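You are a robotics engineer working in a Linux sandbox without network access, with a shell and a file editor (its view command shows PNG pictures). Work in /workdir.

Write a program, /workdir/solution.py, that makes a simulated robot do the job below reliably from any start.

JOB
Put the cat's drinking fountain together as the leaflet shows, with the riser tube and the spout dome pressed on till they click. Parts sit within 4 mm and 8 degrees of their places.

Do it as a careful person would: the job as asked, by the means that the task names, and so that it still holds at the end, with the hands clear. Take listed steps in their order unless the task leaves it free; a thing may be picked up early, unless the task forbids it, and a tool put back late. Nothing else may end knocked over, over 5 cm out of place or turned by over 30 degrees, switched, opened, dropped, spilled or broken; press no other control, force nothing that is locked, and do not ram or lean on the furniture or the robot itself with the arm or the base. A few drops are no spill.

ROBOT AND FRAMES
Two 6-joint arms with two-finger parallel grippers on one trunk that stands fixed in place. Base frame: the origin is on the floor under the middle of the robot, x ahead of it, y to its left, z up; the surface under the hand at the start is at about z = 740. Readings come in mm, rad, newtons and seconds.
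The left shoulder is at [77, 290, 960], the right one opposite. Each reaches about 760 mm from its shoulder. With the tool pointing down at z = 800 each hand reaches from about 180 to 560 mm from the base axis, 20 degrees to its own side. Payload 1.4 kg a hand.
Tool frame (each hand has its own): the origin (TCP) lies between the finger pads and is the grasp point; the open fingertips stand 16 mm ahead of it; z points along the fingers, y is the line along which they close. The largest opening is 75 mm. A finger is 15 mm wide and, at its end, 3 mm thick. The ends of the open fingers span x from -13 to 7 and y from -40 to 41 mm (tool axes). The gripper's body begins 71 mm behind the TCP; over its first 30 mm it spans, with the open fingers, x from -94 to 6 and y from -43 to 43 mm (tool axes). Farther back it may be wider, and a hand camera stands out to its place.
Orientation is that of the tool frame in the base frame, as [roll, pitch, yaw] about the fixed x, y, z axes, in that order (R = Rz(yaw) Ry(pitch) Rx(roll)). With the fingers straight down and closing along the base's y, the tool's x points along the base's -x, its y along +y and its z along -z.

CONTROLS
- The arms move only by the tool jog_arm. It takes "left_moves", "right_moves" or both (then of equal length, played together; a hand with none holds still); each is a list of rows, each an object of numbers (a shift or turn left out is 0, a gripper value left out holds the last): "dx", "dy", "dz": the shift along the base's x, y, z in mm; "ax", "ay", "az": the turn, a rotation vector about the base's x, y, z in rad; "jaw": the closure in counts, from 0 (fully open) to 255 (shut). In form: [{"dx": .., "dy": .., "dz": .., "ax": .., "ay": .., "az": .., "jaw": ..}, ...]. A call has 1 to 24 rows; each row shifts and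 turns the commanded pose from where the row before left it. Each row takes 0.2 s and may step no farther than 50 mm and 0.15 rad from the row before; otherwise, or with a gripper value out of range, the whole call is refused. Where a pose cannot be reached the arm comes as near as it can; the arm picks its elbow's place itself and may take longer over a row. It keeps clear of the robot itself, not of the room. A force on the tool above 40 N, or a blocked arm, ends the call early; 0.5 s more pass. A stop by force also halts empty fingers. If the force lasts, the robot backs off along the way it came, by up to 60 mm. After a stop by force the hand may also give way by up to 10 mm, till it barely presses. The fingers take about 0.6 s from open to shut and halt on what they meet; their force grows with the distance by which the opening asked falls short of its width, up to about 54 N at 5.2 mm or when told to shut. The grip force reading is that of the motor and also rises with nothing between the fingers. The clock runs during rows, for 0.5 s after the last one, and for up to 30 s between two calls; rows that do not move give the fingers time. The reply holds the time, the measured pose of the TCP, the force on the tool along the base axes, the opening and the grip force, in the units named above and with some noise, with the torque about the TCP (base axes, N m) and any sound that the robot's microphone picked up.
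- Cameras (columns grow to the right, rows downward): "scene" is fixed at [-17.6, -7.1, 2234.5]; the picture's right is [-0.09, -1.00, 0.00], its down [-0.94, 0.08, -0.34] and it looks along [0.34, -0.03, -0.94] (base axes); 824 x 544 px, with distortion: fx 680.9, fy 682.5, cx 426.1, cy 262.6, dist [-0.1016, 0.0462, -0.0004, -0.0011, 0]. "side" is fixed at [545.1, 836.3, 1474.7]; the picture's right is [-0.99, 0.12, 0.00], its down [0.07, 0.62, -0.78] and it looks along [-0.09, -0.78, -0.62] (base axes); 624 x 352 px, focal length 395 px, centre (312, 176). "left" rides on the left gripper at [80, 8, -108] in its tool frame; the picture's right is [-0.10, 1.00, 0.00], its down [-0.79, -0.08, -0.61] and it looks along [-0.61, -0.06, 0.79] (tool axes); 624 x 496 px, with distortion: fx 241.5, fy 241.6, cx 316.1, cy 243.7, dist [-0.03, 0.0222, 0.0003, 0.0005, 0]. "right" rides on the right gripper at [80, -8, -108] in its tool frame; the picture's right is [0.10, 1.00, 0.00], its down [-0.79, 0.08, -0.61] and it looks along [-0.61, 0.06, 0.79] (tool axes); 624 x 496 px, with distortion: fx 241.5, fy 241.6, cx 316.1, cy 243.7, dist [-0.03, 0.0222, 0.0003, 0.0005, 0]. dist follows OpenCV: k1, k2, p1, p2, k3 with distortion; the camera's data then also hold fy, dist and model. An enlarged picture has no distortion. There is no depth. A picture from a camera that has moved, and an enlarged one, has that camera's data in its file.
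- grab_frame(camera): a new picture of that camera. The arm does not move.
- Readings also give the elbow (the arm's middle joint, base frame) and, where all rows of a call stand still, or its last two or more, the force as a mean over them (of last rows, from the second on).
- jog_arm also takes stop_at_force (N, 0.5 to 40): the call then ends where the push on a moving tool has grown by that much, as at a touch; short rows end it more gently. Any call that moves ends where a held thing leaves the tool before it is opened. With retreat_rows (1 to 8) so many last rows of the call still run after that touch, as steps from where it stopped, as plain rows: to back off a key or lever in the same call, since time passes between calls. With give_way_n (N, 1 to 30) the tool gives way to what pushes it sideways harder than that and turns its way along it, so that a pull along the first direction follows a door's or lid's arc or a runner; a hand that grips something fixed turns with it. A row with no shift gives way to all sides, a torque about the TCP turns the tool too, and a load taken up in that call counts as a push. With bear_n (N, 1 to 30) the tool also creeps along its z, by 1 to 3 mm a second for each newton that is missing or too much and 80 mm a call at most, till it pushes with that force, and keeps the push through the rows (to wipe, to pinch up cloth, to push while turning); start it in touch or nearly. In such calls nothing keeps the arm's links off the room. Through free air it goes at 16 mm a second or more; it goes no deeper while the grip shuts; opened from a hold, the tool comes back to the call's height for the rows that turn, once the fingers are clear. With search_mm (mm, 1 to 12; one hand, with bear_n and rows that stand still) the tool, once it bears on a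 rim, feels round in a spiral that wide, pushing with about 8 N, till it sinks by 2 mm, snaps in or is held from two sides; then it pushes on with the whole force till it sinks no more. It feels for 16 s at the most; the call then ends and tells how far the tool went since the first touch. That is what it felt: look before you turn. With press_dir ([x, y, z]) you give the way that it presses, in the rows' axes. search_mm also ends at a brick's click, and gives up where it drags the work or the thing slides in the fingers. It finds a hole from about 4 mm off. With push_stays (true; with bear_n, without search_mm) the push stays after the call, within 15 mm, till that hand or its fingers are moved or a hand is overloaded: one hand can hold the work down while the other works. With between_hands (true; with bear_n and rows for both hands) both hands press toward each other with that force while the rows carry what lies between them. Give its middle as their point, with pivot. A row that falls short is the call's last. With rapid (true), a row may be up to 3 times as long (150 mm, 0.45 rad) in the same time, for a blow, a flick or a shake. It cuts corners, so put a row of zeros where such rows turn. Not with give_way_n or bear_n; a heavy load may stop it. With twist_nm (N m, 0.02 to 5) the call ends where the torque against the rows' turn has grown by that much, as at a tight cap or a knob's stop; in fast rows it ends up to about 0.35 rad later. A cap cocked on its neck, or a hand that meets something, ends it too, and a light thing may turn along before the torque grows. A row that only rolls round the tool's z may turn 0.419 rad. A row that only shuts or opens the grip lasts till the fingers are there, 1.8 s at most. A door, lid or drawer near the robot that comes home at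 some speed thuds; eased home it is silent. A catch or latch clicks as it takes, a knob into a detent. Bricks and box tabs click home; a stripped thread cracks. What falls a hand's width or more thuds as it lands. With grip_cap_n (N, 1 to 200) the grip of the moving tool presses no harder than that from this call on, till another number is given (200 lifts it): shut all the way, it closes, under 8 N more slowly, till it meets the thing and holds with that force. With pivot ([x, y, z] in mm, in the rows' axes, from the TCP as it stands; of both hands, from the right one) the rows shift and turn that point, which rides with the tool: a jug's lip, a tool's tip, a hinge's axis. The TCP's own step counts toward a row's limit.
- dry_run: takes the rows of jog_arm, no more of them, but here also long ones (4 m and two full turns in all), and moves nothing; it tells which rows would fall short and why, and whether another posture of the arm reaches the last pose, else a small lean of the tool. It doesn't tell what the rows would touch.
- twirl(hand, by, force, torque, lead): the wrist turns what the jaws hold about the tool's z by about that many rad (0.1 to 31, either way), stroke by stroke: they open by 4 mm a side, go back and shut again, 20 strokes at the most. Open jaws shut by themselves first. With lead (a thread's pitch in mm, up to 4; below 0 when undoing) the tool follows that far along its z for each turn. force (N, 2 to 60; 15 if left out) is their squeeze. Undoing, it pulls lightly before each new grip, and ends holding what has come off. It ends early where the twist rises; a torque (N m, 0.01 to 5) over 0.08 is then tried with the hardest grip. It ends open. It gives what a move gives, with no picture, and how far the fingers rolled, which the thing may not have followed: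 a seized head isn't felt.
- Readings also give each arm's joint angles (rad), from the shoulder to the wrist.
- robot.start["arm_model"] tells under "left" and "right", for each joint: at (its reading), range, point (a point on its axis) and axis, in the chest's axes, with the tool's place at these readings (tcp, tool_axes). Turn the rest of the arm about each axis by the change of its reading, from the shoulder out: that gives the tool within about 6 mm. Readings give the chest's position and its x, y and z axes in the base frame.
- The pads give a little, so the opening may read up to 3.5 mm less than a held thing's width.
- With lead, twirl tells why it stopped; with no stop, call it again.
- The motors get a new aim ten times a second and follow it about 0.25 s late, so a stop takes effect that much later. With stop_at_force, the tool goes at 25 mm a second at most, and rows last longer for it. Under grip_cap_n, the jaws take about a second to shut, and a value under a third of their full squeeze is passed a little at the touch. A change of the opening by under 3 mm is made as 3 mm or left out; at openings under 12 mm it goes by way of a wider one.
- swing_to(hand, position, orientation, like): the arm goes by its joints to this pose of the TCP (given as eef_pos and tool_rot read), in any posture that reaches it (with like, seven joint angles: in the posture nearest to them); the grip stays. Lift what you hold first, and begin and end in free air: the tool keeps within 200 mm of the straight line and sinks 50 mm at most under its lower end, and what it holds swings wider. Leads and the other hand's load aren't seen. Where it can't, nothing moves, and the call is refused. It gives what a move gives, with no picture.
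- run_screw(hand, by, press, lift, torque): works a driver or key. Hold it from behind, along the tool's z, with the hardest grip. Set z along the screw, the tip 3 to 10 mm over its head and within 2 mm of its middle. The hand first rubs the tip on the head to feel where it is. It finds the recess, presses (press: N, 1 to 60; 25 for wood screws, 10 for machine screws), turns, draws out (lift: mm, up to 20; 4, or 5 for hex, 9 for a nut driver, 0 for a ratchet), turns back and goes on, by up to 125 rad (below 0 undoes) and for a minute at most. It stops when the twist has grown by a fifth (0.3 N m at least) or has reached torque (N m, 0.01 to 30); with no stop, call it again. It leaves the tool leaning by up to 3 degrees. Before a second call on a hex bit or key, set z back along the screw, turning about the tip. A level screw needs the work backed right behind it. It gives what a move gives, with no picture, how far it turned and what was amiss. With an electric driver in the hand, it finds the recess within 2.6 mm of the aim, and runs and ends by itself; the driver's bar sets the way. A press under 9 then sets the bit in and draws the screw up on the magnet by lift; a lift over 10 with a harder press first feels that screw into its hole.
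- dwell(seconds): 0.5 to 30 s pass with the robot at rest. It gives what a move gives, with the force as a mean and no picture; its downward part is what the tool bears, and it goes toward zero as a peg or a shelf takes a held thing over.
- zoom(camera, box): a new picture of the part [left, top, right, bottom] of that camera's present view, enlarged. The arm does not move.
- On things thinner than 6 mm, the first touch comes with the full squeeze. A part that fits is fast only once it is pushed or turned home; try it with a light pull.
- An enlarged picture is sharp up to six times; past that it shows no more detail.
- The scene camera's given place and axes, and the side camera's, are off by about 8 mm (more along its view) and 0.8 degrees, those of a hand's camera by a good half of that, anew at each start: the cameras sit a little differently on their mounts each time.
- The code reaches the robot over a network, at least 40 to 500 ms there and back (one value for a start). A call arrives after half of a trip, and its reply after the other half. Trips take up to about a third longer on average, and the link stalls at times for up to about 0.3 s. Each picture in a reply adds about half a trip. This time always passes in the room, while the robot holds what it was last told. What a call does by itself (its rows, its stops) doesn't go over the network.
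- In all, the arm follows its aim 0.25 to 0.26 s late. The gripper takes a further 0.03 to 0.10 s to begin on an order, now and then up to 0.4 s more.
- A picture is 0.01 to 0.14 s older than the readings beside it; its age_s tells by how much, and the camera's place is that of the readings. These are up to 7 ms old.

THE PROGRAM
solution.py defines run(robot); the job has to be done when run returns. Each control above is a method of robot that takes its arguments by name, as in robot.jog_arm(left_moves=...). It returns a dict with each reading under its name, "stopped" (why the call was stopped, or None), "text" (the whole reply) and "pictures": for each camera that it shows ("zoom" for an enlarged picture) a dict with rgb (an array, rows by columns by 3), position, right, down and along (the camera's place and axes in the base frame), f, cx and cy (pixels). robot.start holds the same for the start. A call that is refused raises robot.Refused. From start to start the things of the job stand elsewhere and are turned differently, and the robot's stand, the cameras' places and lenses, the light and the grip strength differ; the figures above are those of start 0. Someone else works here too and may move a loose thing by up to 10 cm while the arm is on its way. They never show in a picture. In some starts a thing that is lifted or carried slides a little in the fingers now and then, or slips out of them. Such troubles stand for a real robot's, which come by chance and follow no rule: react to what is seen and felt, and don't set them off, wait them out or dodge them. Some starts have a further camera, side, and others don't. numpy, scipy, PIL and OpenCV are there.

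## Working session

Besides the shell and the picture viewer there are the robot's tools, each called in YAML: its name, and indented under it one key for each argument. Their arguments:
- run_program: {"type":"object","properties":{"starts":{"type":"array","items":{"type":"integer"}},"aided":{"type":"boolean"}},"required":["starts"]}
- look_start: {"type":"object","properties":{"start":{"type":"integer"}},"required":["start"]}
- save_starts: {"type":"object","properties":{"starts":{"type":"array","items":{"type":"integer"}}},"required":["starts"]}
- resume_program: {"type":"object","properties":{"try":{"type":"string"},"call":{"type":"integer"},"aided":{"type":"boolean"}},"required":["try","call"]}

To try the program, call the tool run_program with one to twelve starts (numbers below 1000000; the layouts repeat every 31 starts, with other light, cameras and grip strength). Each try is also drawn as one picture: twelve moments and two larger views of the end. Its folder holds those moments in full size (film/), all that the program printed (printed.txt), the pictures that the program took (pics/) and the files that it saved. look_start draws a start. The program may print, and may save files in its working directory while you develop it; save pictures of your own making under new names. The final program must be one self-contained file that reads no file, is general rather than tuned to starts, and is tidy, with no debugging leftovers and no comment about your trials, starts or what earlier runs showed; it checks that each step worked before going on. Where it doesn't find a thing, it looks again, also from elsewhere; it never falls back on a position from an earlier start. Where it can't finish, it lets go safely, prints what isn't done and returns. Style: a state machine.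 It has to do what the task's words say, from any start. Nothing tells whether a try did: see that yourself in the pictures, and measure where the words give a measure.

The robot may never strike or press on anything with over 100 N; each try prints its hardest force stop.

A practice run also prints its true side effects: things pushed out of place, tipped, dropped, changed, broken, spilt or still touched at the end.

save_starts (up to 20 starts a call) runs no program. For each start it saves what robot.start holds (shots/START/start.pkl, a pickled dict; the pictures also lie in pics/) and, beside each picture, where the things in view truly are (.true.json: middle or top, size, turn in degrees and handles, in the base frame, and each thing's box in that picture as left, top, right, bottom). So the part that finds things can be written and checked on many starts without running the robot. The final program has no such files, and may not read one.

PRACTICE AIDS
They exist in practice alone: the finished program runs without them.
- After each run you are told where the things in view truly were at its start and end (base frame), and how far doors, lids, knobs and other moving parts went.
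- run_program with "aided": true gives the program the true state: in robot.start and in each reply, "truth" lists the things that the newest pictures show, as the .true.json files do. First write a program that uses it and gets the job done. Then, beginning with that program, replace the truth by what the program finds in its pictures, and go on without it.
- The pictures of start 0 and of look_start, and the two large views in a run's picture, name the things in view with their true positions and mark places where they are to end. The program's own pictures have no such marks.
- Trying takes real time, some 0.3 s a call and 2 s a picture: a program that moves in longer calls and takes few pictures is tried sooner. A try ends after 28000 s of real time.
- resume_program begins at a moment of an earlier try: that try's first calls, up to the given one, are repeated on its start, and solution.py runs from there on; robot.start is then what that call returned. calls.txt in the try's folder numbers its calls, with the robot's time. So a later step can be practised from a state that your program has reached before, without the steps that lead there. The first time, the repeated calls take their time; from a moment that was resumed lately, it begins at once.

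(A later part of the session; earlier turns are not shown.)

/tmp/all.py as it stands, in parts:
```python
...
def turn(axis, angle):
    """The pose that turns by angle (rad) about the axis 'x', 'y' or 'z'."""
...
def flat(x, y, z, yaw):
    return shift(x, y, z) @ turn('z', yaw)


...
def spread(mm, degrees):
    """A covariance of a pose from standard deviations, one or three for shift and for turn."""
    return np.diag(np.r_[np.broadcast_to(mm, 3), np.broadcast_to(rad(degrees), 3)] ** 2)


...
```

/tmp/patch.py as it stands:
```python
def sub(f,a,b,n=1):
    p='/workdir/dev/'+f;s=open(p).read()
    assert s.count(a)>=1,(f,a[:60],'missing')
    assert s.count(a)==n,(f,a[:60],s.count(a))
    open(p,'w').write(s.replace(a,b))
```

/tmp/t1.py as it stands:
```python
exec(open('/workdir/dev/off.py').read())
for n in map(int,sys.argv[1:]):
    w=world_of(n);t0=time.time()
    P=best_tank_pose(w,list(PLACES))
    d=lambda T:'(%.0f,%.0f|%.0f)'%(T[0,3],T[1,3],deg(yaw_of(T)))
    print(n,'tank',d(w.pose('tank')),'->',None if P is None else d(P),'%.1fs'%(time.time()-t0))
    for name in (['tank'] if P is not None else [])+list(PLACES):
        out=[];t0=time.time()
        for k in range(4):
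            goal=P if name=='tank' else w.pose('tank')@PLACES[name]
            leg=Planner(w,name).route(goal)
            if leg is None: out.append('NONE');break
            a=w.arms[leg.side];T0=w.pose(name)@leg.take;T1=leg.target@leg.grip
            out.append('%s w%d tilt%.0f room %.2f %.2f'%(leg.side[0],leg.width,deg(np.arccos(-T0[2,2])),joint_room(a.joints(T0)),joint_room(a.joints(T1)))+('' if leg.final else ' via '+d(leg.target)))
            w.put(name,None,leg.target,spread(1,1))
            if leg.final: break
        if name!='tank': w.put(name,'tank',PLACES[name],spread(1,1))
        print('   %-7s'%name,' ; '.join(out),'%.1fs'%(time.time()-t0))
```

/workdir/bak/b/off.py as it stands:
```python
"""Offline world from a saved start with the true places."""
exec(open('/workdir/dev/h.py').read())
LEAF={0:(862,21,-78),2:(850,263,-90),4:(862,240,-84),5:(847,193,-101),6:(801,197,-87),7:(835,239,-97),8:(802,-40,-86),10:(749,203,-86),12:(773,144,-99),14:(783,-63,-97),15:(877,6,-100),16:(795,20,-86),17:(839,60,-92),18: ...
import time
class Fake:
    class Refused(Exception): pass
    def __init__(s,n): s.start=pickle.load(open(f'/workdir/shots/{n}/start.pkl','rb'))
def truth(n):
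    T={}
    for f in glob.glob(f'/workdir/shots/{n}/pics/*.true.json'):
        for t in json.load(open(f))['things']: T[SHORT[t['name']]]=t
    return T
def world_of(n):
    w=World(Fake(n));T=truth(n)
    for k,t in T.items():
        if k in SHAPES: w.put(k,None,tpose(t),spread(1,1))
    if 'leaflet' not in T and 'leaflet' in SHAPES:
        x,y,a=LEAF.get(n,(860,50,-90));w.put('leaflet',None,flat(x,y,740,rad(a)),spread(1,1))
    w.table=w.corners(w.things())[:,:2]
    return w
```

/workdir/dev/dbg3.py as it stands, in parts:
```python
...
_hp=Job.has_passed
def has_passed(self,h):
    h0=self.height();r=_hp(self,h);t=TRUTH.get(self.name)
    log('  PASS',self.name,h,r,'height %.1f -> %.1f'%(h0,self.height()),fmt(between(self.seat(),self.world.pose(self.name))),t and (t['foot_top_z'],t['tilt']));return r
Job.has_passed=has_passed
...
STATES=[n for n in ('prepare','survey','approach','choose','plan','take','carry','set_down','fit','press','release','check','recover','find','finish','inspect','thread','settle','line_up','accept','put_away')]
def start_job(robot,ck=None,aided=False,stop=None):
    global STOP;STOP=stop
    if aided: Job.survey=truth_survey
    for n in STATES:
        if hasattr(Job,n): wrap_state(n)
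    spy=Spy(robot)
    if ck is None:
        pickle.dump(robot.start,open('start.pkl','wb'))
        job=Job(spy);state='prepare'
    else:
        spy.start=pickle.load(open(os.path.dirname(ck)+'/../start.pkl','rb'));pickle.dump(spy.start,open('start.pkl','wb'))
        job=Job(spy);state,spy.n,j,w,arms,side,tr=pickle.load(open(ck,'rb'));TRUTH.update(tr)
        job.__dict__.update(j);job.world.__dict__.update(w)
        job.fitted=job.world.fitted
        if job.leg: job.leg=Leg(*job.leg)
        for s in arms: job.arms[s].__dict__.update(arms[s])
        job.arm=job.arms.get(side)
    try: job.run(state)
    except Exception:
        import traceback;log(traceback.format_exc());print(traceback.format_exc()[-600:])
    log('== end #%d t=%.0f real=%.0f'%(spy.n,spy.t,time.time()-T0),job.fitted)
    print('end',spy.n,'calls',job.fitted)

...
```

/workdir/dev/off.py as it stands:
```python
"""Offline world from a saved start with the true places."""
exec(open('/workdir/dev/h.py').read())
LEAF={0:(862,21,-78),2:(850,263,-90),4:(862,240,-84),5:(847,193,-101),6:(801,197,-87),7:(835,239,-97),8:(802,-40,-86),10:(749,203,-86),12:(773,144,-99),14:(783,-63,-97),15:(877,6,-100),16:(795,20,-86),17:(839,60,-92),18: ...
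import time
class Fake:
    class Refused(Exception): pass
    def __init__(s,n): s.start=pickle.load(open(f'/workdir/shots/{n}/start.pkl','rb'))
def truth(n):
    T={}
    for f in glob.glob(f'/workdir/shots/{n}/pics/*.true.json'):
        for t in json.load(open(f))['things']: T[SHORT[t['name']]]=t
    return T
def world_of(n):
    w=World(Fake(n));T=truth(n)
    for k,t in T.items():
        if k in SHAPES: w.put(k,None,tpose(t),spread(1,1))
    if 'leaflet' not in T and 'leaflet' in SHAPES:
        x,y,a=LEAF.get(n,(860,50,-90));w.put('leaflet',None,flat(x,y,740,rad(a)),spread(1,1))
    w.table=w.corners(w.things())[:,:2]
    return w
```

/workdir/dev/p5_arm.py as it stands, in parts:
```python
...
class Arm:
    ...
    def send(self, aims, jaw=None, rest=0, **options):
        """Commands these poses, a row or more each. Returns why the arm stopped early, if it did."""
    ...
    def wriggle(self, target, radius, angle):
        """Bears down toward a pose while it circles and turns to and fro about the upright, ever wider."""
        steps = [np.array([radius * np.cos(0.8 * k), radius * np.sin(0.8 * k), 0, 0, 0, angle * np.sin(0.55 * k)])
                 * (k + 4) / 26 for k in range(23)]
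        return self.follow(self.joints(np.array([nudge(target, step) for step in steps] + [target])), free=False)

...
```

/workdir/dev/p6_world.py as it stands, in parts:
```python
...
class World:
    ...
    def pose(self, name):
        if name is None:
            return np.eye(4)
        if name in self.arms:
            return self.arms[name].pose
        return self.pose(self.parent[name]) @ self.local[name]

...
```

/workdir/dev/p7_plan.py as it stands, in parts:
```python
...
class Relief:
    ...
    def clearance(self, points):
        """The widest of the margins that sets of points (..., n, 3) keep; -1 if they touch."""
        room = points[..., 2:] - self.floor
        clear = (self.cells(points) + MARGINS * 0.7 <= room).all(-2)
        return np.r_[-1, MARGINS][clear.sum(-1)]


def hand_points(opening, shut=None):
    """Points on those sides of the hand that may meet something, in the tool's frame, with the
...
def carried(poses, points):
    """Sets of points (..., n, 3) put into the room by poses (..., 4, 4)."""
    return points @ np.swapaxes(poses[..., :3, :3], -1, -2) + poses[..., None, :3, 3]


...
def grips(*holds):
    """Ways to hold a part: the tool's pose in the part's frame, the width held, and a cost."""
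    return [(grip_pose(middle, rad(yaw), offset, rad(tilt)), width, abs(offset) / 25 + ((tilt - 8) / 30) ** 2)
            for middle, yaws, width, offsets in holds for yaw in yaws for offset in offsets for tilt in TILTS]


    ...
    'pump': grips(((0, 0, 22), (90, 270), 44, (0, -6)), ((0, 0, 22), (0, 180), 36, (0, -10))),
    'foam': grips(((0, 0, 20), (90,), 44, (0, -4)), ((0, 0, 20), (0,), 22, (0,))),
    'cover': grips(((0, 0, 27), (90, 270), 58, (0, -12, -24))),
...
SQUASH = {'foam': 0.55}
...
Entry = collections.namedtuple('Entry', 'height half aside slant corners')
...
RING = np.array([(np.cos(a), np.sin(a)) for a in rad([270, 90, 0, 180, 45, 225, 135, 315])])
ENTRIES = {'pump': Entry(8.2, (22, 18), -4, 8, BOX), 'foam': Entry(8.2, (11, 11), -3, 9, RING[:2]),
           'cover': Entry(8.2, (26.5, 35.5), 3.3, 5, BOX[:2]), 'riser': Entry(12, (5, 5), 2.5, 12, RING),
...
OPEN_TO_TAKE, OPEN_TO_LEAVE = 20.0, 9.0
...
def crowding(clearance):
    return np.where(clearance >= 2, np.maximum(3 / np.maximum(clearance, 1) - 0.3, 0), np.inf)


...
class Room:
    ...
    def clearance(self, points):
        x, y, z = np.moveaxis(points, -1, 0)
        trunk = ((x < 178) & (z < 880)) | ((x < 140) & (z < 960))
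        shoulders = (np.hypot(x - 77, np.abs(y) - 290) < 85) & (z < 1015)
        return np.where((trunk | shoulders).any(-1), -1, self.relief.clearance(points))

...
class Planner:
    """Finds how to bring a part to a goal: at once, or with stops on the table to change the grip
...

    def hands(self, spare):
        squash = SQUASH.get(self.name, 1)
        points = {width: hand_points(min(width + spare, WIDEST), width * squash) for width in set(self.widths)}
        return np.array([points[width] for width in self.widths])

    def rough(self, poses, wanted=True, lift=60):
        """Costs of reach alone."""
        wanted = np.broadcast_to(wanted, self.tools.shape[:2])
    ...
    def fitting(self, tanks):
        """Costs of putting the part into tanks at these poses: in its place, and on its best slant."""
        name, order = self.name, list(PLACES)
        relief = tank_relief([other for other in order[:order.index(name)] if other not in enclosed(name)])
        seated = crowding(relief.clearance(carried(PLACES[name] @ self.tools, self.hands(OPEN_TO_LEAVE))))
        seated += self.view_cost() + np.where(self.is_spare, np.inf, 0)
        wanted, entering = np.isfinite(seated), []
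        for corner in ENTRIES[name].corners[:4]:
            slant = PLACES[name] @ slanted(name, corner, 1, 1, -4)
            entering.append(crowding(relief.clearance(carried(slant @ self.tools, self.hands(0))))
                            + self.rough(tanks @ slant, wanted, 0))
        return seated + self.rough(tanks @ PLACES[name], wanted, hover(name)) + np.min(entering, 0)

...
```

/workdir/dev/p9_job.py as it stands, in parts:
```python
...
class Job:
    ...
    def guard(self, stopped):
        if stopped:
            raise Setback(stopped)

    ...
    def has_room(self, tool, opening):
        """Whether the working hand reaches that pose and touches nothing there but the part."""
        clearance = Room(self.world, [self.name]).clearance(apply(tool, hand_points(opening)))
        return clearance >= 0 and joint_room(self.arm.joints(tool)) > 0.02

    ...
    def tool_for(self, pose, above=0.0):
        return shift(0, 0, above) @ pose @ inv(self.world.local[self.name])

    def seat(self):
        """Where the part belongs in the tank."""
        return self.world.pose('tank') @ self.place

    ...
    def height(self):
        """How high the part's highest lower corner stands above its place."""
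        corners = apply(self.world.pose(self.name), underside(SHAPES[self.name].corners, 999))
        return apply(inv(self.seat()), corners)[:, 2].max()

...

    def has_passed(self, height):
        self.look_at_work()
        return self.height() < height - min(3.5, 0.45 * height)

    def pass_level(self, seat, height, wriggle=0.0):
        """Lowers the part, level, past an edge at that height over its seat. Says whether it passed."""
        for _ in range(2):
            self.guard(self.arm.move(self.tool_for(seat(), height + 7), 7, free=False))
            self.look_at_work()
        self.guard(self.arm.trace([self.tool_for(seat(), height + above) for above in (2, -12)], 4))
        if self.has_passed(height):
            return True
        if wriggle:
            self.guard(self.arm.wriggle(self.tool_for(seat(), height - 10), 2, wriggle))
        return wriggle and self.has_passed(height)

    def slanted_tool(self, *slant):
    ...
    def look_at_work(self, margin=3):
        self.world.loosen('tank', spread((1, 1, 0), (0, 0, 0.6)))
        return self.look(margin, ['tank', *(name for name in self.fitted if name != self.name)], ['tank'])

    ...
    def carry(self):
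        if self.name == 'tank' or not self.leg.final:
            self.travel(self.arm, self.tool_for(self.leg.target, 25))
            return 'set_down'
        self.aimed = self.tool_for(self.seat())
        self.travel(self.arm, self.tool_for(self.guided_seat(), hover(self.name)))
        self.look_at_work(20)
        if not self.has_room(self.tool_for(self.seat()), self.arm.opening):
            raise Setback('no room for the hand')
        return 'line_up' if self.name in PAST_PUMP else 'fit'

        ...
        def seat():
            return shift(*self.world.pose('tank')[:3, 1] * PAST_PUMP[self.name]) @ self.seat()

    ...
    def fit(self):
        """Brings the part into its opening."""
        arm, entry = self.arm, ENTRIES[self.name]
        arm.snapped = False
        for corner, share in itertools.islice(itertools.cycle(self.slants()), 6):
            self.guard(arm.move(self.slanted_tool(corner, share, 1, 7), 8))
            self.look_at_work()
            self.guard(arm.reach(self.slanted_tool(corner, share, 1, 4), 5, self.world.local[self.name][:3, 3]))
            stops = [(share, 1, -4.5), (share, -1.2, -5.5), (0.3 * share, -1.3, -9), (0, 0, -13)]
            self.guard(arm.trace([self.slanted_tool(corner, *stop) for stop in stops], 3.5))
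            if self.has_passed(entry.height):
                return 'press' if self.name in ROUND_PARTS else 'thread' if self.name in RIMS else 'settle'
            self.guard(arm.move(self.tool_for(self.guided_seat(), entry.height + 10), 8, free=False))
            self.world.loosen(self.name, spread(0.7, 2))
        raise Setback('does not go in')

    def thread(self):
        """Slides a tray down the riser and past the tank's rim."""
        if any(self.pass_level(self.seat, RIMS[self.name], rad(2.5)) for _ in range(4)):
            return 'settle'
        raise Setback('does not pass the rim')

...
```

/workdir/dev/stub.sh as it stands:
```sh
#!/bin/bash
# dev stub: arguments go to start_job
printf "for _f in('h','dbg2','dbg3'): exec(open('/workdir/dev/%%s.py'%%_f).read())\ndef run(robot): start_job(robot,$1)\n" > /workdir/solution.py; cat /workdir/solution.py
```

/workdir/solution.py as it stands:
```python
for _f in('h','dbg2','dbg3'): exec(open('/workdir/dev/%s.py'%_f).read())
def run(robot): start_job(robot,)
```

```bash
cd /workdir; cat > /tmp/e2.py <<'E'
exec(open('/tmp/patch.py').read())
sub('p7_plan.py',"'foam': Entry(8.2, (11, 11), -3, 9, RING[:2])","'foam': Entry(8.2, (11, 11), -3.3, 14, RING[:1])")
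sub('p7_plan.py',"'foam': grips(((0, 0, 20), (90,), 44, (0, -4)), ((0, 0, 20), (0,), 22, (0,))),","'foam': grips(((0, 0, 23), (90,), 44, (0,)), ((0, 0, 20), (0,), 22, (0,))),")
sub('p7_plan.py','''    def hands(self, spare):
        squash = SQUASH.get(self.name, 1)
        points = {width: hand_points(min(width + spare, WIDEST), width * squash) for width in set(self.widths)}
        return np.array([points[width] for width in self.widths])
''','''    def hands(self, spare):
        """The hand's points for each grip: open by spare, or with none shut on the part."""
        squash = SQUASH.get(self.name, 1)
        points = {width: hand_points(min(width + spare, WIDEST) if spare else width * squash, width * squash)
                  for width in set(self.widths)}
        return np.array([points[width] for width in self.widths])
''')
sub('p7_plan.py','''        """Costs of putting the part into tanks at these poses: in its place, and on its best slant."""
''','''        """Costs of putting the part into tanks at these poses: in its place, where it may sit a little
        tipped in the fingers, and on its best slant."""
''')
sub('p7_plan.py','''        seated = crowding(relief.clearance(carried(PLACES[name] @ self.tools, self.hands(OPEN_TO_LEAVE))))
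''','''        seated = crowding(np.min([relief.clearance(carried(PLACES[name] @ self.tools @ turn('y', tip), hands))
                                  for hands in map(self.hands, (0, OPEN_TO_LEAVE)) for tip in rad([-3, 3])], 0))
''')
sub('p9_job.py',"self.has_room(self.tool_for(self.seat()), self.arm.opening)","self.has_room(self.tool_for(self.seat(), 4), self.arm.opening)")
sub('p9_job.py','''    def has_passed(self, height):
        self.look_at_work()
        return self.height() < height - min(3.5, 0.45 * height)

    def pass_level(self, seat, height, wriggle=0.0):
        """Lowers the part, level, past an edge at that height over its seat. Says whether it passed."""
''','''    def has_passed(self, seat, height, wriggle=0.0):
        """Whether the part is past an edge at that height over its seat, if need be after a wriggle so wide."""
        self.look_at_work()
        passed = self.height() < height - min(3.5, 0.45 * height)
        if passed or not wriggle:
            return passed
        self.guard(self.arm.wriggle(self.tool_for(seat(), height - 9), wriggle, rad(2.5)))
        return self.has_passed(seat, height)

    def pass_level(self, seat, height, wriggle=0.0):
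        """Lowers the part, level, past an edge at that height over its seat. Says whether it passed."""
''')
sub('p9_job.py','''        if self.has_passed(height):
            return True
        if wriggle:
            self.guard(self.arm.wriggle(self.tool_for(seat(), height - 10), 2, wriggle))
        return wriggle and self.has_passed(height)
''','''        return self.has_passed(seat, height, wriggle)
''')
sub('p9_job.py',"            if self.has_passed(entry.height):","            if self.has_passed(self.guided_seat, entry.height, 4.5):")
sub('p9_job.py',"RIMS[self.name], rad(2.5)) for _ in range(4))","RIMS[self.name], wriggle) for wriggle in (2.5, 3.5, 2.5, 4.5))")
sub('dbg3.py',"def has_passed(self,h):\n    h0=self.height();r=_hp(self,h);t=TRUTH.get(self.name)\n    log('  PASS',self.name,h,r,","def has_passed(self,seat,h,wr=0):\n    h0=self.height();r=_hp(self,seat,h,wr);t=TRUTH.get(self.name)\n    log('  PASS',self.name,h,'w%s'%wr,r,")
E
python /tmp/e2.py; cat > /tmp/t8.py <<'E'
exec(open('/workdir/dev/off.py').read())
w=world_of(4);w.put('tank',None,flat(430,0,740,rad(100)),spread(1,1))
for name in PLACES:
    p=Planner(w,name);p.rough=lambda poses,wanted=True,lift=0:np.zeros((len(poses),2,*p.tools.shape[:2]))
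    c=p.fitting(w.pose('tank')[None])[0,0]
    print(name);print(c[:2,:48].round(1).reshape(len(c[:2]),-1,6).tolist() if name not in('deck','plate') else c[0,:6].round(1))
E
OMP_NUM_THREADS=1 python /tmp/t8.py
```

```text
pump
[[[inf, inf, inf, inf, 5.1, 5.3], [inf, inf, inf, 1.7, 5.1, 5.3], [inf, 1.8, 5.1, 5.8, inf, inf], [inf, 1.2, 5.1, inf, inf, inf], [inf, inf, inf, inf, inf, inf], [inf, inf, inf, inf, inf, inf], [inf, inf, inf, inf, inf, inf], [inf, inf, inf, inf, inf, inf]]]
foam
[[[inf, inf, inf, 5.8, 6.5, inf], [inf, inf, inf, inf, inf, inf]], [[inf, inf, inf, 6.5, inf, inf], [inf, inf, inf, inf, inf, inf]]]
cover
[[[inf, inf, 0.7, 2.0, 5.0, 5.4], [inf, inf, 0.8, 2.7, 5.0, inf], [inf, inf, 0.4, 4.2, 5.4, inf], [inf, inf, 1.7, 5.0, 5.3, inf], [inf, inf, 2.5, 5.3, inf, inf], [inf, 1.3, 3.1, inf, inf, inf]]]
riser
[[[0.0, 0.0, 0.0, 0.0, 0.0, 0.0]], [[0.0, 0.0, 0.0, 0.0, 0.0, 0.0]]]
deck
[inf inf inf inf inf inf]
filter
[[[0.8, 0.8, 0.8, 0.8, 0.8, 3.4], [0.8, 0.8, 0.8, 0.8, 0.8, 4.0], [0.8, 0.8, 0.8, 0.8, 0.9, 5.0]], [[0.8, 0.8, 0.8, 0.8, 0.8, 3.3], [0.8, 0.8, 0.8, 0.8, 0.8, 3.8], [0.8, 0.8, 0.8, 0.8, 0.9, 5.1]]]
plate
[inf inf inf inf inf inf]
dome
[[[0.0, 0.0, 0.0, 0.0, 0.0, 0.0]], [[0.0, 0.0, 0.0, 0.0, 0.0, 0.0]]]
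```

```bash
cd /workdir; ls shots | tr '\n' ' '; (OMP_NUM_THREADS=1 python /tmp/t1.py 0 1 2 3 4 5 6 7 8 9 > /tmp/a.txt &  OMP_NUM_THREADS=1 python /tmp/t1.py 10 11 12 13 14 15 16 17 18 19 > /tmp/b.txt; wait); cat /tmp/a.txt /tmp/b.txt | awk '/^[0-9]/{printf "\n%s %s %s %s: ",$1,$3,$4,$5;next}{n=gsub(/ ; /," ; ")+1; if($0~/NONE/) n="X"; if(n!=1) printf "%s=%s ",$1,n}'
```

```text
0 1 10 11 12 13 14 15 16 17 18 19 2 3 4 5 6 7 8 9 
0 (571,75|-133) -> (525,150|180): cover=2 plate=2 
1 (556,135|-83) -> (450,250|165): pump=2 cover=2 plate=2 
2 (476,165|134) -> (475,100|165): cover=2 deck=2 
3 (473,61|55) -> (400,25|150): pump=2 foam=2 
4 (469,126|-179) -> None: foam=2 plate=2 dome=X 
5 (592,33|85) -> (525,-25|-150): tank=2 cover=2 deck=2 plate=X 
6 (408,69|176) -> (400,25|150): 
7 (516,81|-107) -> (500,100|180): pump=2 foam=2 
8 (424,-28|-100) -> (375,25|135): 
9 (465,95|-31) -> (375,50|135): foam=2 
10 (485,60|171) -> None: 
11 (480,-133|9) -> (350,-125|0): 
12 (489,59|-153) -> (450,25|150): 
13 (521,-35|11) -> (450,0|60): cover=2 
14 (483,32|60) -> (475,50|135): 
15 (506,-109|-164) -> (450,-125|180): pump=2 cover=2 deck=2 plate=2 
16 (479,51|173) -> (425,25|105): pump=2 
17 (582,53|1) -> (525,0|0): pump=2 
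18 (418,46|-6) -> (375,0|-150): 
19 (459,16|4) -> (425,0|90): cover=2 
```

```bash
cd /workdir; cat >> dev/dbg3.py <<'E'

# ---- practice: let parts go on purpose, to try the recovery
DROPS={};ARMED=[]
def plan_drops(robot,names,count,seed):
    rng=np.random.default_rng(int(abs(sum(robot.start['left_eef_pos'])+sum(robot.start['right_eef_pos']))*10)+seed)
    for k in rng.permutation(names)[:count]: DROPS[str(k)]=('carry' if rng.random()<.85 or k=='tank' else 'fit',rng.uniform(.25,1))
    log('DROPS',DROPS)
_follow=Arm.follow
def follow(self,path,**k):
    if not ARMED: return _follow(self,path,**k)
    name,f=ARMED.pop();n=max(1,int(len(path)*f));r=_follow(self,path[:n],**k)
    self.send([],jaw=max(self.width,self.opening)+6,rest=3);self.send([],jaw=0,rest=1)
    log('!! DROPPED',name,'%.2f'%f,'tool',self.pose[:3,3].round(0));print('(practice drop of %s)'%name)
    return r or 'the held thing left the tool'
Arm.follow=follow
def armed(state):
    f=getattr(Job,state)
    def g(self):
        if DROPS.get(self.name,('',))[0]==state: ARMED.append((self.name,DROPS.pop(self.name)[1]))
        return f(self)
    setattr(Job,state,g)
armed('carry');armed('fit')
E
python - <<'E'
exec(open('/tmp/patch.py').read())
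sub('dbg3.py',"def start_job(robot,ck=None,aided=False,stop=None):\n","def start_job(robot,ck=None,aided=False,stop=None,drops=None):\n    if drops: plan_drops(robot,*drops)\n")
E
dev/stub.sh "drops=(['tank','pump','foam','cover','riser','riser','deck','filter','plate','dome'],5,0)"
```

```text
for _f in('h','dbg2','dbg3'): exec(open('/workdir/dev/%s.py'%_f).read())
def run(robot): start_job(robot,drops=(['tank','pump','foam','cover','riser','riser','deck','filter','plate','dome'],5,0))
```

run_program:
  starts: [0,1,5,7,8,15,16,17,18,6,12,13]
  aided: true

```text
start 0: the program ran to its end; ended at 374 s after 221 calls; force stops 0; side effects: none; picture: runs/029_start0/film.png
truly, at the start (base frame, mm): fountain tank middle [571.0, 75.0, 782.0], turned -133.0 degrees; fountain pump middle [385.0, 52.0, 763.0], turned 60.0 degrees; foam block middle [359.0, -130.0, 755.0], turned -108.0 degrees; pump cover middle [673.0, 316.0, 760.0], turned 105.0 degrees; filter deck middle [467.0, 330.0, 752.0], turned 12.0 degrees; carbon filter middle [382.0, 149.0, 749.0], turned -83.0 degrees; drinking plate middle [693.0, -399.0, 754.0], turned -159.0 degrees; riser tube middle [384.0, -246.0, 790.0], turned -86.0 degrees; spout dome middle [461.0, -131.0, 757.0], turned 174.0 degrees; drying stand middle [386.0, -286.0, 753.0], turned -86.0 degrees
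truly, at the end (base frame, mm): fountain tank middle [532.0, 139.0, 782.0], turned 164.0 degrees; fountain pump middle [524.0, 113.0, 767.0], turned 164.0 degrees; foam block middle [532.0, 144.0, 759.0], turned 164.0 degrees; pump cover middle [528.0, 124.0, 764.0], turned 164.0 degrees; filter deck middle [467.0, 330.0, 752.0], turned 12.0 degrees; carbon filter middle [382.0, 149.0, 749.0], turned -83.0 degrees; drinking plate middle [693.0, -399.0, 754.0], turned -159.0 degrees; riser tube middle [519.0, 76.0, 825.0], turned -117.0 degrees; spout dome middle [461.0, -131.0, 757.0], turned 174.0 degrees; drying stand middle [385.0, -282.0, 753.0], turned -85.0 degrees
(practice drop of pump)
pump: the held thing left the tool
(practice drop of riser)
riser: the held thing left the tool
riser: no route
riser: no route
riser: no route
riser: no route
Not fitted: riser, deck, filter, plate, dome
end 221 calls ['pump', 'foam', 'cover']

start 1: the program ran to its end; ended at 869 s after 437 calls; force stops 0; side effects: none; picture: runs/029_start1/film.png
truly, at the start (base frame, mm): fountain tank middle [556.0, 135.0, 782.0], turned -83.0 degrees; fountain pump middle [401.0, 134.0, 763.0], turned -84.0 degrees; foam block middle [485.0, -5.0, 755.0], turned -71.0 degrees; pump cover middle [578.0, -79.0, 760.0], turned -127.0 degrees; filter deck middle [492.0, 451.0, 752.0], turned 105.0 degrees; carbon filter middle [311.0, 465.0, 749.0], turned 156.0 degrees; drinking plate middle [578.0, -257.0, 754.0], turned -23.0 degrees; riser tube middle [389.0, -204.0, 790.0], turned -86.0 degrees; spout dome middle [350.0, -392.0, 757.0], turned 1.0 degrees; drying stand middle [392.0, -244.0, 753.0], turned -86.0 degrees
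truly, at the end (base frame, mm): fountain tank middle [395.0, 263.0, 782.0], turned 180.0 degrees; fountain pump middle [394.0, 236.0, 767.0], turned 180.0 degrees; foam block middle [394.0, 268.0, 759.0], turned 180.0 degrees; pump cover middle [395.0, 248.0, 764.0], turned 180.0 degrees; filter deck middle [492.0, 451.0, 752.0], turned 105.0 degrees; carbon filter middle [311.0, 465.0, 749.0], turned 156.0 degrees; drinking plate middle [578.0, -257.0, 754.0], turned -23.0 degrees; riser tube middle [408.0, 199.0, 825.0], turned -106.0 degrees; spout dome middle [350.0, -392.0, 757.0], turned 1.0 degrees; drying stand middle [391.0, -240.0, 753.0], turned -84.0 degrees
(practice drop of tank)
tank: the held thing left the tool
(practice drop of riser)
riser: the held thing left the tool
Not fitted: riser, deck, filter, plate, dome
end 437 calls ['pump', 'foam', 'cover']

start 5: the program ran to its end; ended at 1062 s after 538 calls; force stops 0; side effects: none; picture: runs/029_start5/film.png
truly, at the start (base frame, mm): fountain tank middle [592.0, 33.0, 782.0], turned 85.0 degrees; fountain pump middle [417.0, 499.0, 763.0], turned -24.0 degrees; foam block middle [580.0, 183.0, 755.0], turned -119.0 degrees; pump cover middle [420.0, 88.0, 760.0], turned -9.0 degrees; filter deck middle [520.0, 329.0, 752.0], turned -172.0 degrees; carbon filter middle [378.0, 393.0, 749.0], turned -73.0 degrees; drinking plate middle [722.0, -290.0, 754.0], turned -33.0 degrees; riser tube middle [456.0, -229.0, 790.0], turned -97.0 degrees; spout dome middle [425.0, -127.0, 757.0], turned 71.0 degrees; drying stand middle [451.0, -268.0, 753.0], turned -97.0 degrees
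truly, at the end (base frame, mm): fountain tank middle [536.0, -13.0, 782.0], turned -148.0 degrees; fountain pump middle [551.0, -39.0, 769.0], turned -149.0 degrees; foam block middle [533.0, -9.0, 759.0], turned -148.0 degrees; pump cover middle [544.0, -27.0, 766.0], turned -148.0 degrees; filter deck middle [529.0, -4.0, 836.0], turned -141.0 degrees; carbon filter middle [378.0, 393.0, 749.0], turned -73.0 degrees; drinking plate middle [722.0, -290.0, 754.0], turned -33.0 degrees; riser tube middle [558.0, -49.0, 821.0], turned -172.0 degrees; spout dome middle [425.0, -127.0, 757.0], turned 71.0 degrees; drying stand middle [450.0, -268.0, 753.0], turned -96.0 degrees
(practice drop of riser)
riser: the held thing left the tool
(practice drop of deck)
deck: the held thing left the tool
deck: not where expected: deck
deck: not where expected: deck
deck: not where expected: deck
deck: not where expected: deck
deck: not where expected: deck
deck: not where expected: deck
deck: not where expected: deck
deck: not where expected: deck
deck: not where expected: deck
deck: not where expected: deck
deck: not where expected: deck
deck: not where expected: deck
deck: no route
deck: no route
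deck: no route
deck: no route
Not fitted: deck, filter, plate, dome
end 538 calls ['pump', 'foam', 'cover', 'riser']

start 7: the program ran to its end; ended at 829 s after 515 calls; force stops 0; side effects: none; picture: runs/029_start7/film.png
truly, at the start (base frame, mm): fountain tank middle [516.0, 81.0, 782.0], turned -107.0 degrees; fountain pump middle [369.0, 82.0, 763.0], turned 84.0 degrees; foam block middle [517.0, -128.0, 755.0], turned 129.0 degrees; pump cover middle [336.0, 358.0, 760.0], turned -111.0 degrees; filter deck middle [501.0, 308.0, 752.0], turned 109.0 degrees; carbon filter middle [419.0, 467.0, 749.0], turned 19.0 degrees; drinking plate middle [681.0, -278.0, 754.0], turned 168.0 degrees; riser tube middle [375.0, -264.0, 790.0], turned -92.0 degrees; spout dome middle [415.0, -78.0, 757.0], turned -74.0 degrees; drying stand middle [373.0, -304.0, 753.0], turned -92.0 degrees
truly, at the end (base frame, mm): fountain tank middle [507.0, 101.0, 782.0], turned 165.0 degrees; fountain pump middle [501.0, 73.0, 767.0], turned 165.0 degrees; foam block middle [509.0, 106.0, 759.0], turned 164.0 degrees; pump cover middle [351.0, 126.0, 760.0], turned -31.0 degrees; filter deck middle [501.0, 309.0, 752.0], turned 109.0 degrees; carbon filter middle [419.0, 467.0, 749.0], turned 19.0 degrees; drinking plate middle [681.0, -278.0, 754.0], turned 168.0 degrees; riser tube middle [375.0, -264.0, 790.0], turned -92.0 degrees; spout dome middle [415.0, -78.0, 757.0], turned -74.0 degrees; drying stand middle [373.0, -304.0, 753.0], turned -92.0 degrees
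(practice drop of cover)
cover: the held thing left the tool
cover: does not pass the pump
cover: does not pass the pump
cover: does not pass the pump
cover: does not pass the pump
cover: does not pass the pump
cover: does not pass the pump
cover: does not pass the pump
cover: does not pass the pump
cover: does not pass the pump
cover: no route
cover: no route
cover: no route
cover: no route
Not fitted: cover, riser, deck, filter, plate, dome
end 515 calls ['pump', 'foam']

start 8: the program ran to its end; ended at 1605 s after 836 calls; force stops 0; side effects: none; picture: runs/029_start8/film.png
truly, at the start (base frame, mm): fountain tank middle [424.0, -28.0, 782.0], turned -100.0 degrees; fountain pump middle [263.0, 392.0, 763.0], turned 23.0 degrees; foam block middle [417.0, -212.0, 755.0], turned -41.0 degrees; pump cover middle [466.0, 135.0, 760.0], turned 74.0 degrees; filter deck middle [439.0, 379.0, 752.0], turned 156.0 degrees; carbon filter middle [303.0, 206.0, 749.0], turned -129.0 degrees; drinking plate middle [500.0, -366.0, 754.0], turned 80.0 degrees; riser tube middle [305.0, -340.0, 790.0], turned -74.0 degrees; spout dome middle [285.0, -54.0, 757.0], turned 128.0 degrees; drying stand middle [316.0, -378.0, 753.0], turned -74.0 degrees
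truly, at the end (base frame, mm): fountain tank middle [331.0, -117.0, 782.0], turned 16.0 degrees; fountain pump middle [323.0, -89.0, 767.0], turned 16.0 degrees; foam block middle [333.0, -122.0, 759.0], turned 16.0 degrees; pump cover middle [328.0, -102.0, 764.0], turned 16.0 degrees; filter deck middle [331.0, -115.0, 806.0], turned 16.0 degrees; carbon filter middle [339.0, -141.0, 806.0], turned -164.0 degrees; drinking plate middle [331.0, -115.0, 833.0], turned 16.0 degrees; riser tube middle [321.0, -81.0, 821.0], turned -59.0 degrees; spout dome middle [321.0, -81.0, 866.0], turned 82.0 degrees; drying stand middle [314.0, -377.0, 753.0], turned -73.0 degrees
(practice drop of tank)
tank: the held thing left the tool
(practice drop of pump)
pump: the held thing left the tool
pump: not where expected: pump
(practice drop of foam)
foam: the held thing left the tool
foam: does not go in
foam: no route
foam: not where expected: foam
(practice drop of cover)
cover: the held thing left the tool
cover: stopped in row 9 (left hand): the held thing left the tool; the commanded pose is now the measured one
(practice drop of deck)
deck: the held thing left the tool
The fountain is put together.
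end 836 calls ['pump', 'foam', 'cover', 'riser', 'deck', 'filter', 'plate', 'dome']

start 15: the program ran to its end; ended at 474 s after 223 calls; force stops 0; side effects: none; picture: runs/029_start15/film.png
truly, at the start (base frame, mm): fountain tank middle [506.0, -109.0, 782.0], turned -164.0 degrees; fountain pump middle [680.0, -61.0, 763.0], turned -146.0 degrees; foam block middle [431.0, 28.0, 755.0], turned -50.0 degrees; pump cover middle [410.0, 187.0, 760.0], turned -115.0 degrees; filter deck middle [582.0, 152.0, 752.0], turned 174.0 degrees; carbon filter middle [454.0, 339.0, 749.0], turned -23.0 degrees; drinking plate middle [582.0, -426.0, 754.0], turned -19.0 degrees; riser tube middle [381.0, -302.0, 790.0], turned -72.0 degrees; spout dome middle [411.0, -466.0, 757.0], turned -58.0 degrees; drying stand middle [393.0, -340.0, 753.0], turned -72.0 degrees
truly, at the end (base frame, mm): fountain tank middle [463.0, -121.0, 782.0], turned -162.0 degrees; fountain pump middle [680.0, -61.0, 763.0], turned -146.0 degrees; foam block middle [431.0, 28.0, 755.0], turned -50.0 degrees; pump cover middle [410.0, 187.0, 760.0], turned -115.0 degrees; filter deck middle [582.0, 152.0, 752.0], turned 174.0 degrees; carbon filter middle [454.0, 339.0, 749.0], turned -23.0 degrees; drinking plate middle [582.0, -426.0, 754.0], turned -19.0 degrees; riser tube middle [381.0, -302.0, 790.0], turned -72.0 degrees; spout dome middle [411.0, -466.0, 757.0], turned -58.0 degrees; drying stand middle [393.0, -340.0, 753.0], turned -72.0 degrees
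(practice drop of tank)
tank: the held thing left the tool
pump: the fingers met something
pump: the fingers met something
pump: the fingers met something
pump: the fingers met something
pump: the fingers met something
pump: the fingers met something
pump: the fingers met something
pump: the fingers met something
pump: the fingers met something
pump: the fingers met something
pump: the fingers met something
pump: the fingers met something
pump: the fingers met something
pump: no route
pump: no route
pump: no route
pump: no route
Not fitted: pump, foam, cover, riser, deck, filter, plate, dome
end 223 calls []

start 16: the program ran to its end; ended at 826 s after 432 calls; force stops 0; side effects: none; picture: runs/029_start16/film.png
truly, at the start (base frame, mm): fountain tank middle [479.0, 51.0, 782.0], turned 173.0 degrees; fountain pump middle [387.0, 184.0, 763.0], turned -126.0 degrees; foam block middle [435.0, -174.0, 755.0], turned -2.0 degrees; pump cover middle [535.0, 205.0, 760.0], turned 120.0 degrees; filter deck middle [675.0, 430.0, 752.0], turned 93.0 degrees; carbon filter middle [372.0, 444.0, 749.0], turned -92.0 degrees; drinking plate middle [558.0, -169.0, 754.0], turned 96.0 degrees; riser tube middle [332.0, -234.0, 790.0], turned -86.0 degrees; spout dome middle [422.0, -330.0, 757.0], turned 85.0 degrees; drying stand middle [335.0, -274.0, 753.0], turned -86.0 degrees
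truly, at the end (base frame, mm): fountain tank middle [460.0, 50.0, 782.0], turned 158.0 degrees; fountain pump middle [449.0, 24.0, 767.0], turned 158.0 degrees; foam block middle [462.0, 55.0, 759.0], turned 158.0 degrees; pump cover middle [454.0, 36.0, 764.0], turned 158.0 degrees; filter deck middle [675.0, 430.0, 752.0], turned 93.0 degrees; carbon filter middle [372.0, 444.0, 749.0], turned -92.0 degrees; drinking plate middle [558.0, -169.0, 754.0], turned 96.0 degrees; riser tube middle [452.0, -10.0, 819.0], turned -79.0 degrees; spout dome middle [422.0, -330.0, 757.0], turned 85.0 degrees; drying stand middle [335.0, -274.0, 753.0], turned -86.0 degrees
(practice drop of tank)
tank: the held thing left the tool
(practice drop of pump)
pump: the held thing left the tool
(practice drop of riser)
riser: the held thing left the tool
riser: not where expected: riser
Not fitted: riser, deck, filter, plate, dome
end 432 calls ['pump', 'foam', 'cover']

start 17: the program ran to its end; ended at 273 s after 157 calls; force stops 0; side effects: none; picture: runs/029_start17/film.png
truly, at the start (base frame, mm): fountain tank middle [582.0, 53.0, 782.0], turned 1.0 degrees; fountain pump middle [588.0, 387.0, 763.0], turned 65.0 degrees; foam block middle [378.0, 16.0, 755.0], turned -24.0 degrees; pump cover middle [395.0, 114.0, 760.0], turned 58.0 degrees; filter deck middle [568.0, 243.0, 752.0], turned -3.0 degrees; carbon filter middle [348.0, 220.0, 749.0], turned -19.0 degrees; drinking plate middle [524.0, -197.0, 754.0], turned -5.0 degrees; riser tube middle [389.0, -227.0, 790.0], turned -96.0 degrees; spout dome middle [302.0, -251.0, 757.0], turned -66.0 degrees; drying stand middle [385.0, -267.0, 753.0], turned -96.0 degrees
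truly, at the end (base frame, mm): fountain tank middle [522.0, -1.0, 782.0], turned 0.0 degrees; fountain pump middle [523.0, 27.0, 767.0], turned 1.0 degrees; foam block middle [556.0, -47.0, 759.0], turned 114.0 degrees; pump cover middle [395.0, 114.0, 760.0], turned 58.0 degrees; filter deck middle [568.0, 243.0, 752.0], turned -3.0 degrees; carbon filter middle [348.0, 220.0, 749.0], turned -19.0 degrees; drinking plate middle [524.0, -197.0, 754.0], turned -5.0 degrees; riser tube middle [389.0, -227.0, 790.0], turned -96.0 degrees; spout dome middle [302.0, -251.0, 757.0], turned -66.0 degrees; drying stand middle [385.0, -267.0, 753.0], turned -96.0 degrees
(practice drop of tank)
tank: the held thing left the tool
(practice drop of foam)
foam: the held thing left the tool
foam: no route
foam: no route
foam: no route
foam: no route
Not fitted: foam, cover, riser, deck, filter, plate, dome
end 157 calls ['pump']

start 18: the program ran to its end; ended at 950 s after 490 calls; force stops 1, the hardest at 40 N; side effects: none; picture: runs/029_start18/film.png
truly, at the start (base frame, mm): fountain tank middle [418.0, 46.0, 782.0], turned -6.0 degrees; fountain pump middle [263.0, 89.0, 763.0], turned 64.0 degrees; foam block middle [401.0, 217.0, 755.0], turned -34.0 degrees; pump cover middle [507.0, 228.0, 760.0], turned -149.0 degrees; filter deck middle [420.0, 402.0, 752.0], turned -125.0 degrees; carbon filter middle [256.0, 244.0, 749.0], turned -164.0 degrees; drinking plate middle [450.0, -341.0, 754.0], turned -62.0 degrees; riser tube middle [256.0, -257.0, 790.0], turned -114.0 degrees; spout dome middle [414.0, -118.0, 757.0], turned 105.0 degrees; drying stand middle [240.0, -294.0, 753.0], turned -114.0 degrees
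truly, at the end (base frame, mm): fountain tank middle [403.0, 18.0, 782.0], turned -151.0 degrees; fountain pump middle [416.0, -6.0, 767.0], turned -151.0 degrees; foam block middle [400.0, 23.0, 759.0], turned -151.0 degrees; pump cover middle [410.0, 5.0, 764.0], turned -151.0 degrees; filter deck middle [420.0, 402.0, 752.0], turned -125.0 degrees; carbon filter middle [256.0, 244.0, 749.0], turned -164.0 degrees; drinking plate middle [450.0, -341.0, 754.0], turned -62.0 degrees; riser tube middle [413.0, -50.0, 825.0], turned 180.0 degrees; spout dome middle [414.0, -118.0, 757.0], turned 105.0 degrees; drying stand middle [240.0, -293.0, 753.0], turned -114.0 degrees
(practice drop of tank)
tank: the held thing left the tool
(practice drop of foam)
foam: the held thing left the tool
foam: hidden from the hand
foam: hidden from the hand
foam: stopped in row 5 (right hand): the force on the tool passed its limit at 40 N (the readings are from after the stop); the commanded pose is now the measured one
(practice drop of riser)
riser: the held thing left the tool
Not fitted: riser, deck, filter, plate, dome
end 490 calls ['pump', 'foam', 'cover']

start 6: the program ran to its end; ended at 726 s after 456 calls; force stops 0; side effects: none; picture: runs/029_start6/film.png
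truly, at the start (base frame, mm): fountain tank middle [408.0, 69.0, 782.0], turned 176.0 degrees; fountain pump middle [282.0, 197.0, 763.0], turned -6.0 degrees; foam block middle [416.0, 215.0, 755.0], turned -98.0 degrees; pump cover middle [337.0, 427.0, 760.0], turned 165.0 degrees; filter deck middle [531.0, 376.0, 752.0], turned 155.0 degrees; carbon filter middle [378.0, 571.0, 749.0], turned -174.0 degrees; drinking plate middle [619.0, -219.0, 754.0], turned 106.0 degrees; riser tube middle [412.0, -215.0, 790.0], turned -111.0 degrees; spout dome middle [309.0, -207.0, 757.0], turned 87.0 degrees; drying stand middle [398.0, -252.0, 753.0], turned -111.0 degrees
truly, at the end (base frame, mm): fountain tank middle [385.0, 5.0, 782.0], turned 136.0 degrees; fountain pump middle [364.0, -15.0, 767.0], turned 135.0 degrees; foam block middle [388.0, 9.0, 759.0], turned 136.0 degrees; pump cover middle [374.0, -6.0, 764.0], turned 136.0 degrees; filter deck middle [384.0, 5.0, 806.0], turned 136.0 degrees; carbon filter middle [404.0, 24.0, 806.0], turned 135.0 degrees; drinking plate middle [383.0, 4.0, 833.0], turned 136.0 degrees; riser tube middle [359.0, -21.0, 821.0], turned -89.0 degrees; spout dome middle [359.0, -21.0, 866.0], turned -39.0 degrees; drying stand middle [396.0, -253.0, 753.0], turned -110.0 degrees
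(practice drop of tank)
tank: the held thing left the tool
(practice drop of riser)
riser: the held thing left the tool
(practice drop of deck)
deck: the held thing left the tool
(practice drop of plate)
plate: the held thing left the tool
(practice drop of dome)
dome: the held thing left the tool
dome: not where expected: dome
The fountain is put together.
end 456 calls ['pump', 'foam', 'cover', 'riser', 'deck', 'filter', 'plate', 'dome']

start 12: the program ran to its end; ended at 1374 s after 680 calls; force stops 0; side effects: none; picture: runs/029_start12/film.png
truly, at the start (base frame, mm): fountain tank middle [489.0, 59.0, 782.0], turned -153.0 degrees; fountain pump middle [304.0, 81.0, 763.0], turned -69.0 degrees; foam block middle [400.0, 209.0, 755.0], turned -39.0 degrees; pump cover middle [515.0, 266.0, 760.0], turned -136.0 degrees; filter deck middle [498.0, 476.0, 752.0], turned 165.0 degrees; carbon filter middle [307.0, 432.0, 749.0], turned 52.0 degrees; drinking plate middle [540.0, -260.0, 754.0], turned -166.0 degrees; riser tube middle [382.0, -118.0, 790.0], turned -93.0 degrees; spout dome middle [354.0, -307.0, 757.0], turned -105.0 degrees; drying stand middle [380.0, -158.0, 753.0], turned -93.0 degrees
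truly, at the end (base frame, mm): fountain tank middle [395.0, 203.0, 782.0], turned 166.0 degrees; fountain pump middle [389.0, 176.0, 767.0], turned 166.0 degrees; foam block middle [396.0, 208.0, 759.0], turned -14.0 degrees; pump cover middle [392.0, 188.0, 764.0], turned 166.0 degrees; filter deck middle [498.0, 476.0, 752.0], turned 165.0 degrees; carbon filter middle [307.0, 432.0, 749.0], turned 52.0 degrees; drinking plate middle [540.0, -260.0, 754.0], turned -166.0 degrees; riser tube middle [369.0, 150.0, 820.0], turned -89.0 degrees; spout dome middle [354.0, -307.0, 757.0], turned -105.0 degrees; drying stand middle [379.0, -159.0, 753.0], turned -93.0 degrees
(practice drop of foam)
foam: the held thing left the tool
(practice drop of cover)
cover: the held thing left the tool
(practice drop of riser)
riser: the held thing left the tool
riser: not where expected: riser
riser: not where expected: riser
riser: not where expected: riser
riser: not where expected: riser
riser: not where expected: riser
riser: not where expected: riser
riser: not where expected: riser
riser: not where expected: riser
riser: not where expected: riser
riser: not where expected: riser
riser: no route
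tank: not where expected: riser
riser: no route
tank: not where expected: riser
Not fitted: riser, deck, filter, plate, dome
end 680 calls ['pump', 'foam', 'cover']

start 13: the program ran to its end; ended at 1114 s after 636 calls; force stops 0; side effects: none; picture: runs/029_start13/film.png
truly, at the start (base frame, mm): fountain tank middle [521.0, -35.0, 782.0], turned 11.0 degrees; fountain pump middle [349.0, 131.0, 763.0], turned 89.0 degrees; foam block middle [443.0, -165.0, 755.0], turned 89.0 degrees; pump cover middle [642.0, 207.0, 760.0], turned -121.0 degrees; filter deck middle [449.0, 291.0, 752.0], turned -3.0 degrees; carbon filter middle [364.0, -129.0, 749.0], turned -108.0 degrees; drinking plate middle [542.0, -331.0, 754.0], turned 5.0 degrees; riser tube middle [369.0, -296.0, 790.0], turned -96.0 degrees; spout dome middle [477.0, -457.0, 757.0], turned -89.0 degrees; drying stand middle [365.0, -336.0, 753.0], turned -96.0 degrees
truly, at the end (base frame, mm): fountain tank middle [449.0, 10.0, 782.0], turned 55.0 degrees; fountain pump middle [426.0, 26.0, 767.0], turned 55.0 degrees; foam block middle [454.0, 8.0, 759.0], turned 55.0 degrees; pump cover middle [437.0, 19.0, 764.0], turned 54.0 degrees; filter deck middle [450.0, 10.0, 806.0], turned 55.0 degrees; carbon filter middle [450.0, -52.0, 823.0], turned -105.0 degrees; drinking plate middle [542.0, -331.0, 754.0], turned 5.0 degrees; riser tube middle [420.0, 30.0, 821.0], turned 66.0 degrees; spout dome middle [477.0, -457.0, 757.0], turned -89.0 degrees; drying stand middle [364.0, -336.0, 753.0], turned -95.0 degrees
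(practice drop of tank)
tank: the held thing left the tool
(practice drop of cover)
cover: the held thing left the tool
(practice drop of riser)
riser: the held thing left the tool
(practice drop of deck)
deck: the held thing left the tool
(practice drop of filter)
filter: the held thing left the tool
Not fitted: filter, plate, dome
end 636 calls ['pump', 'foam', 'cover', 'riser', 'deck']
```

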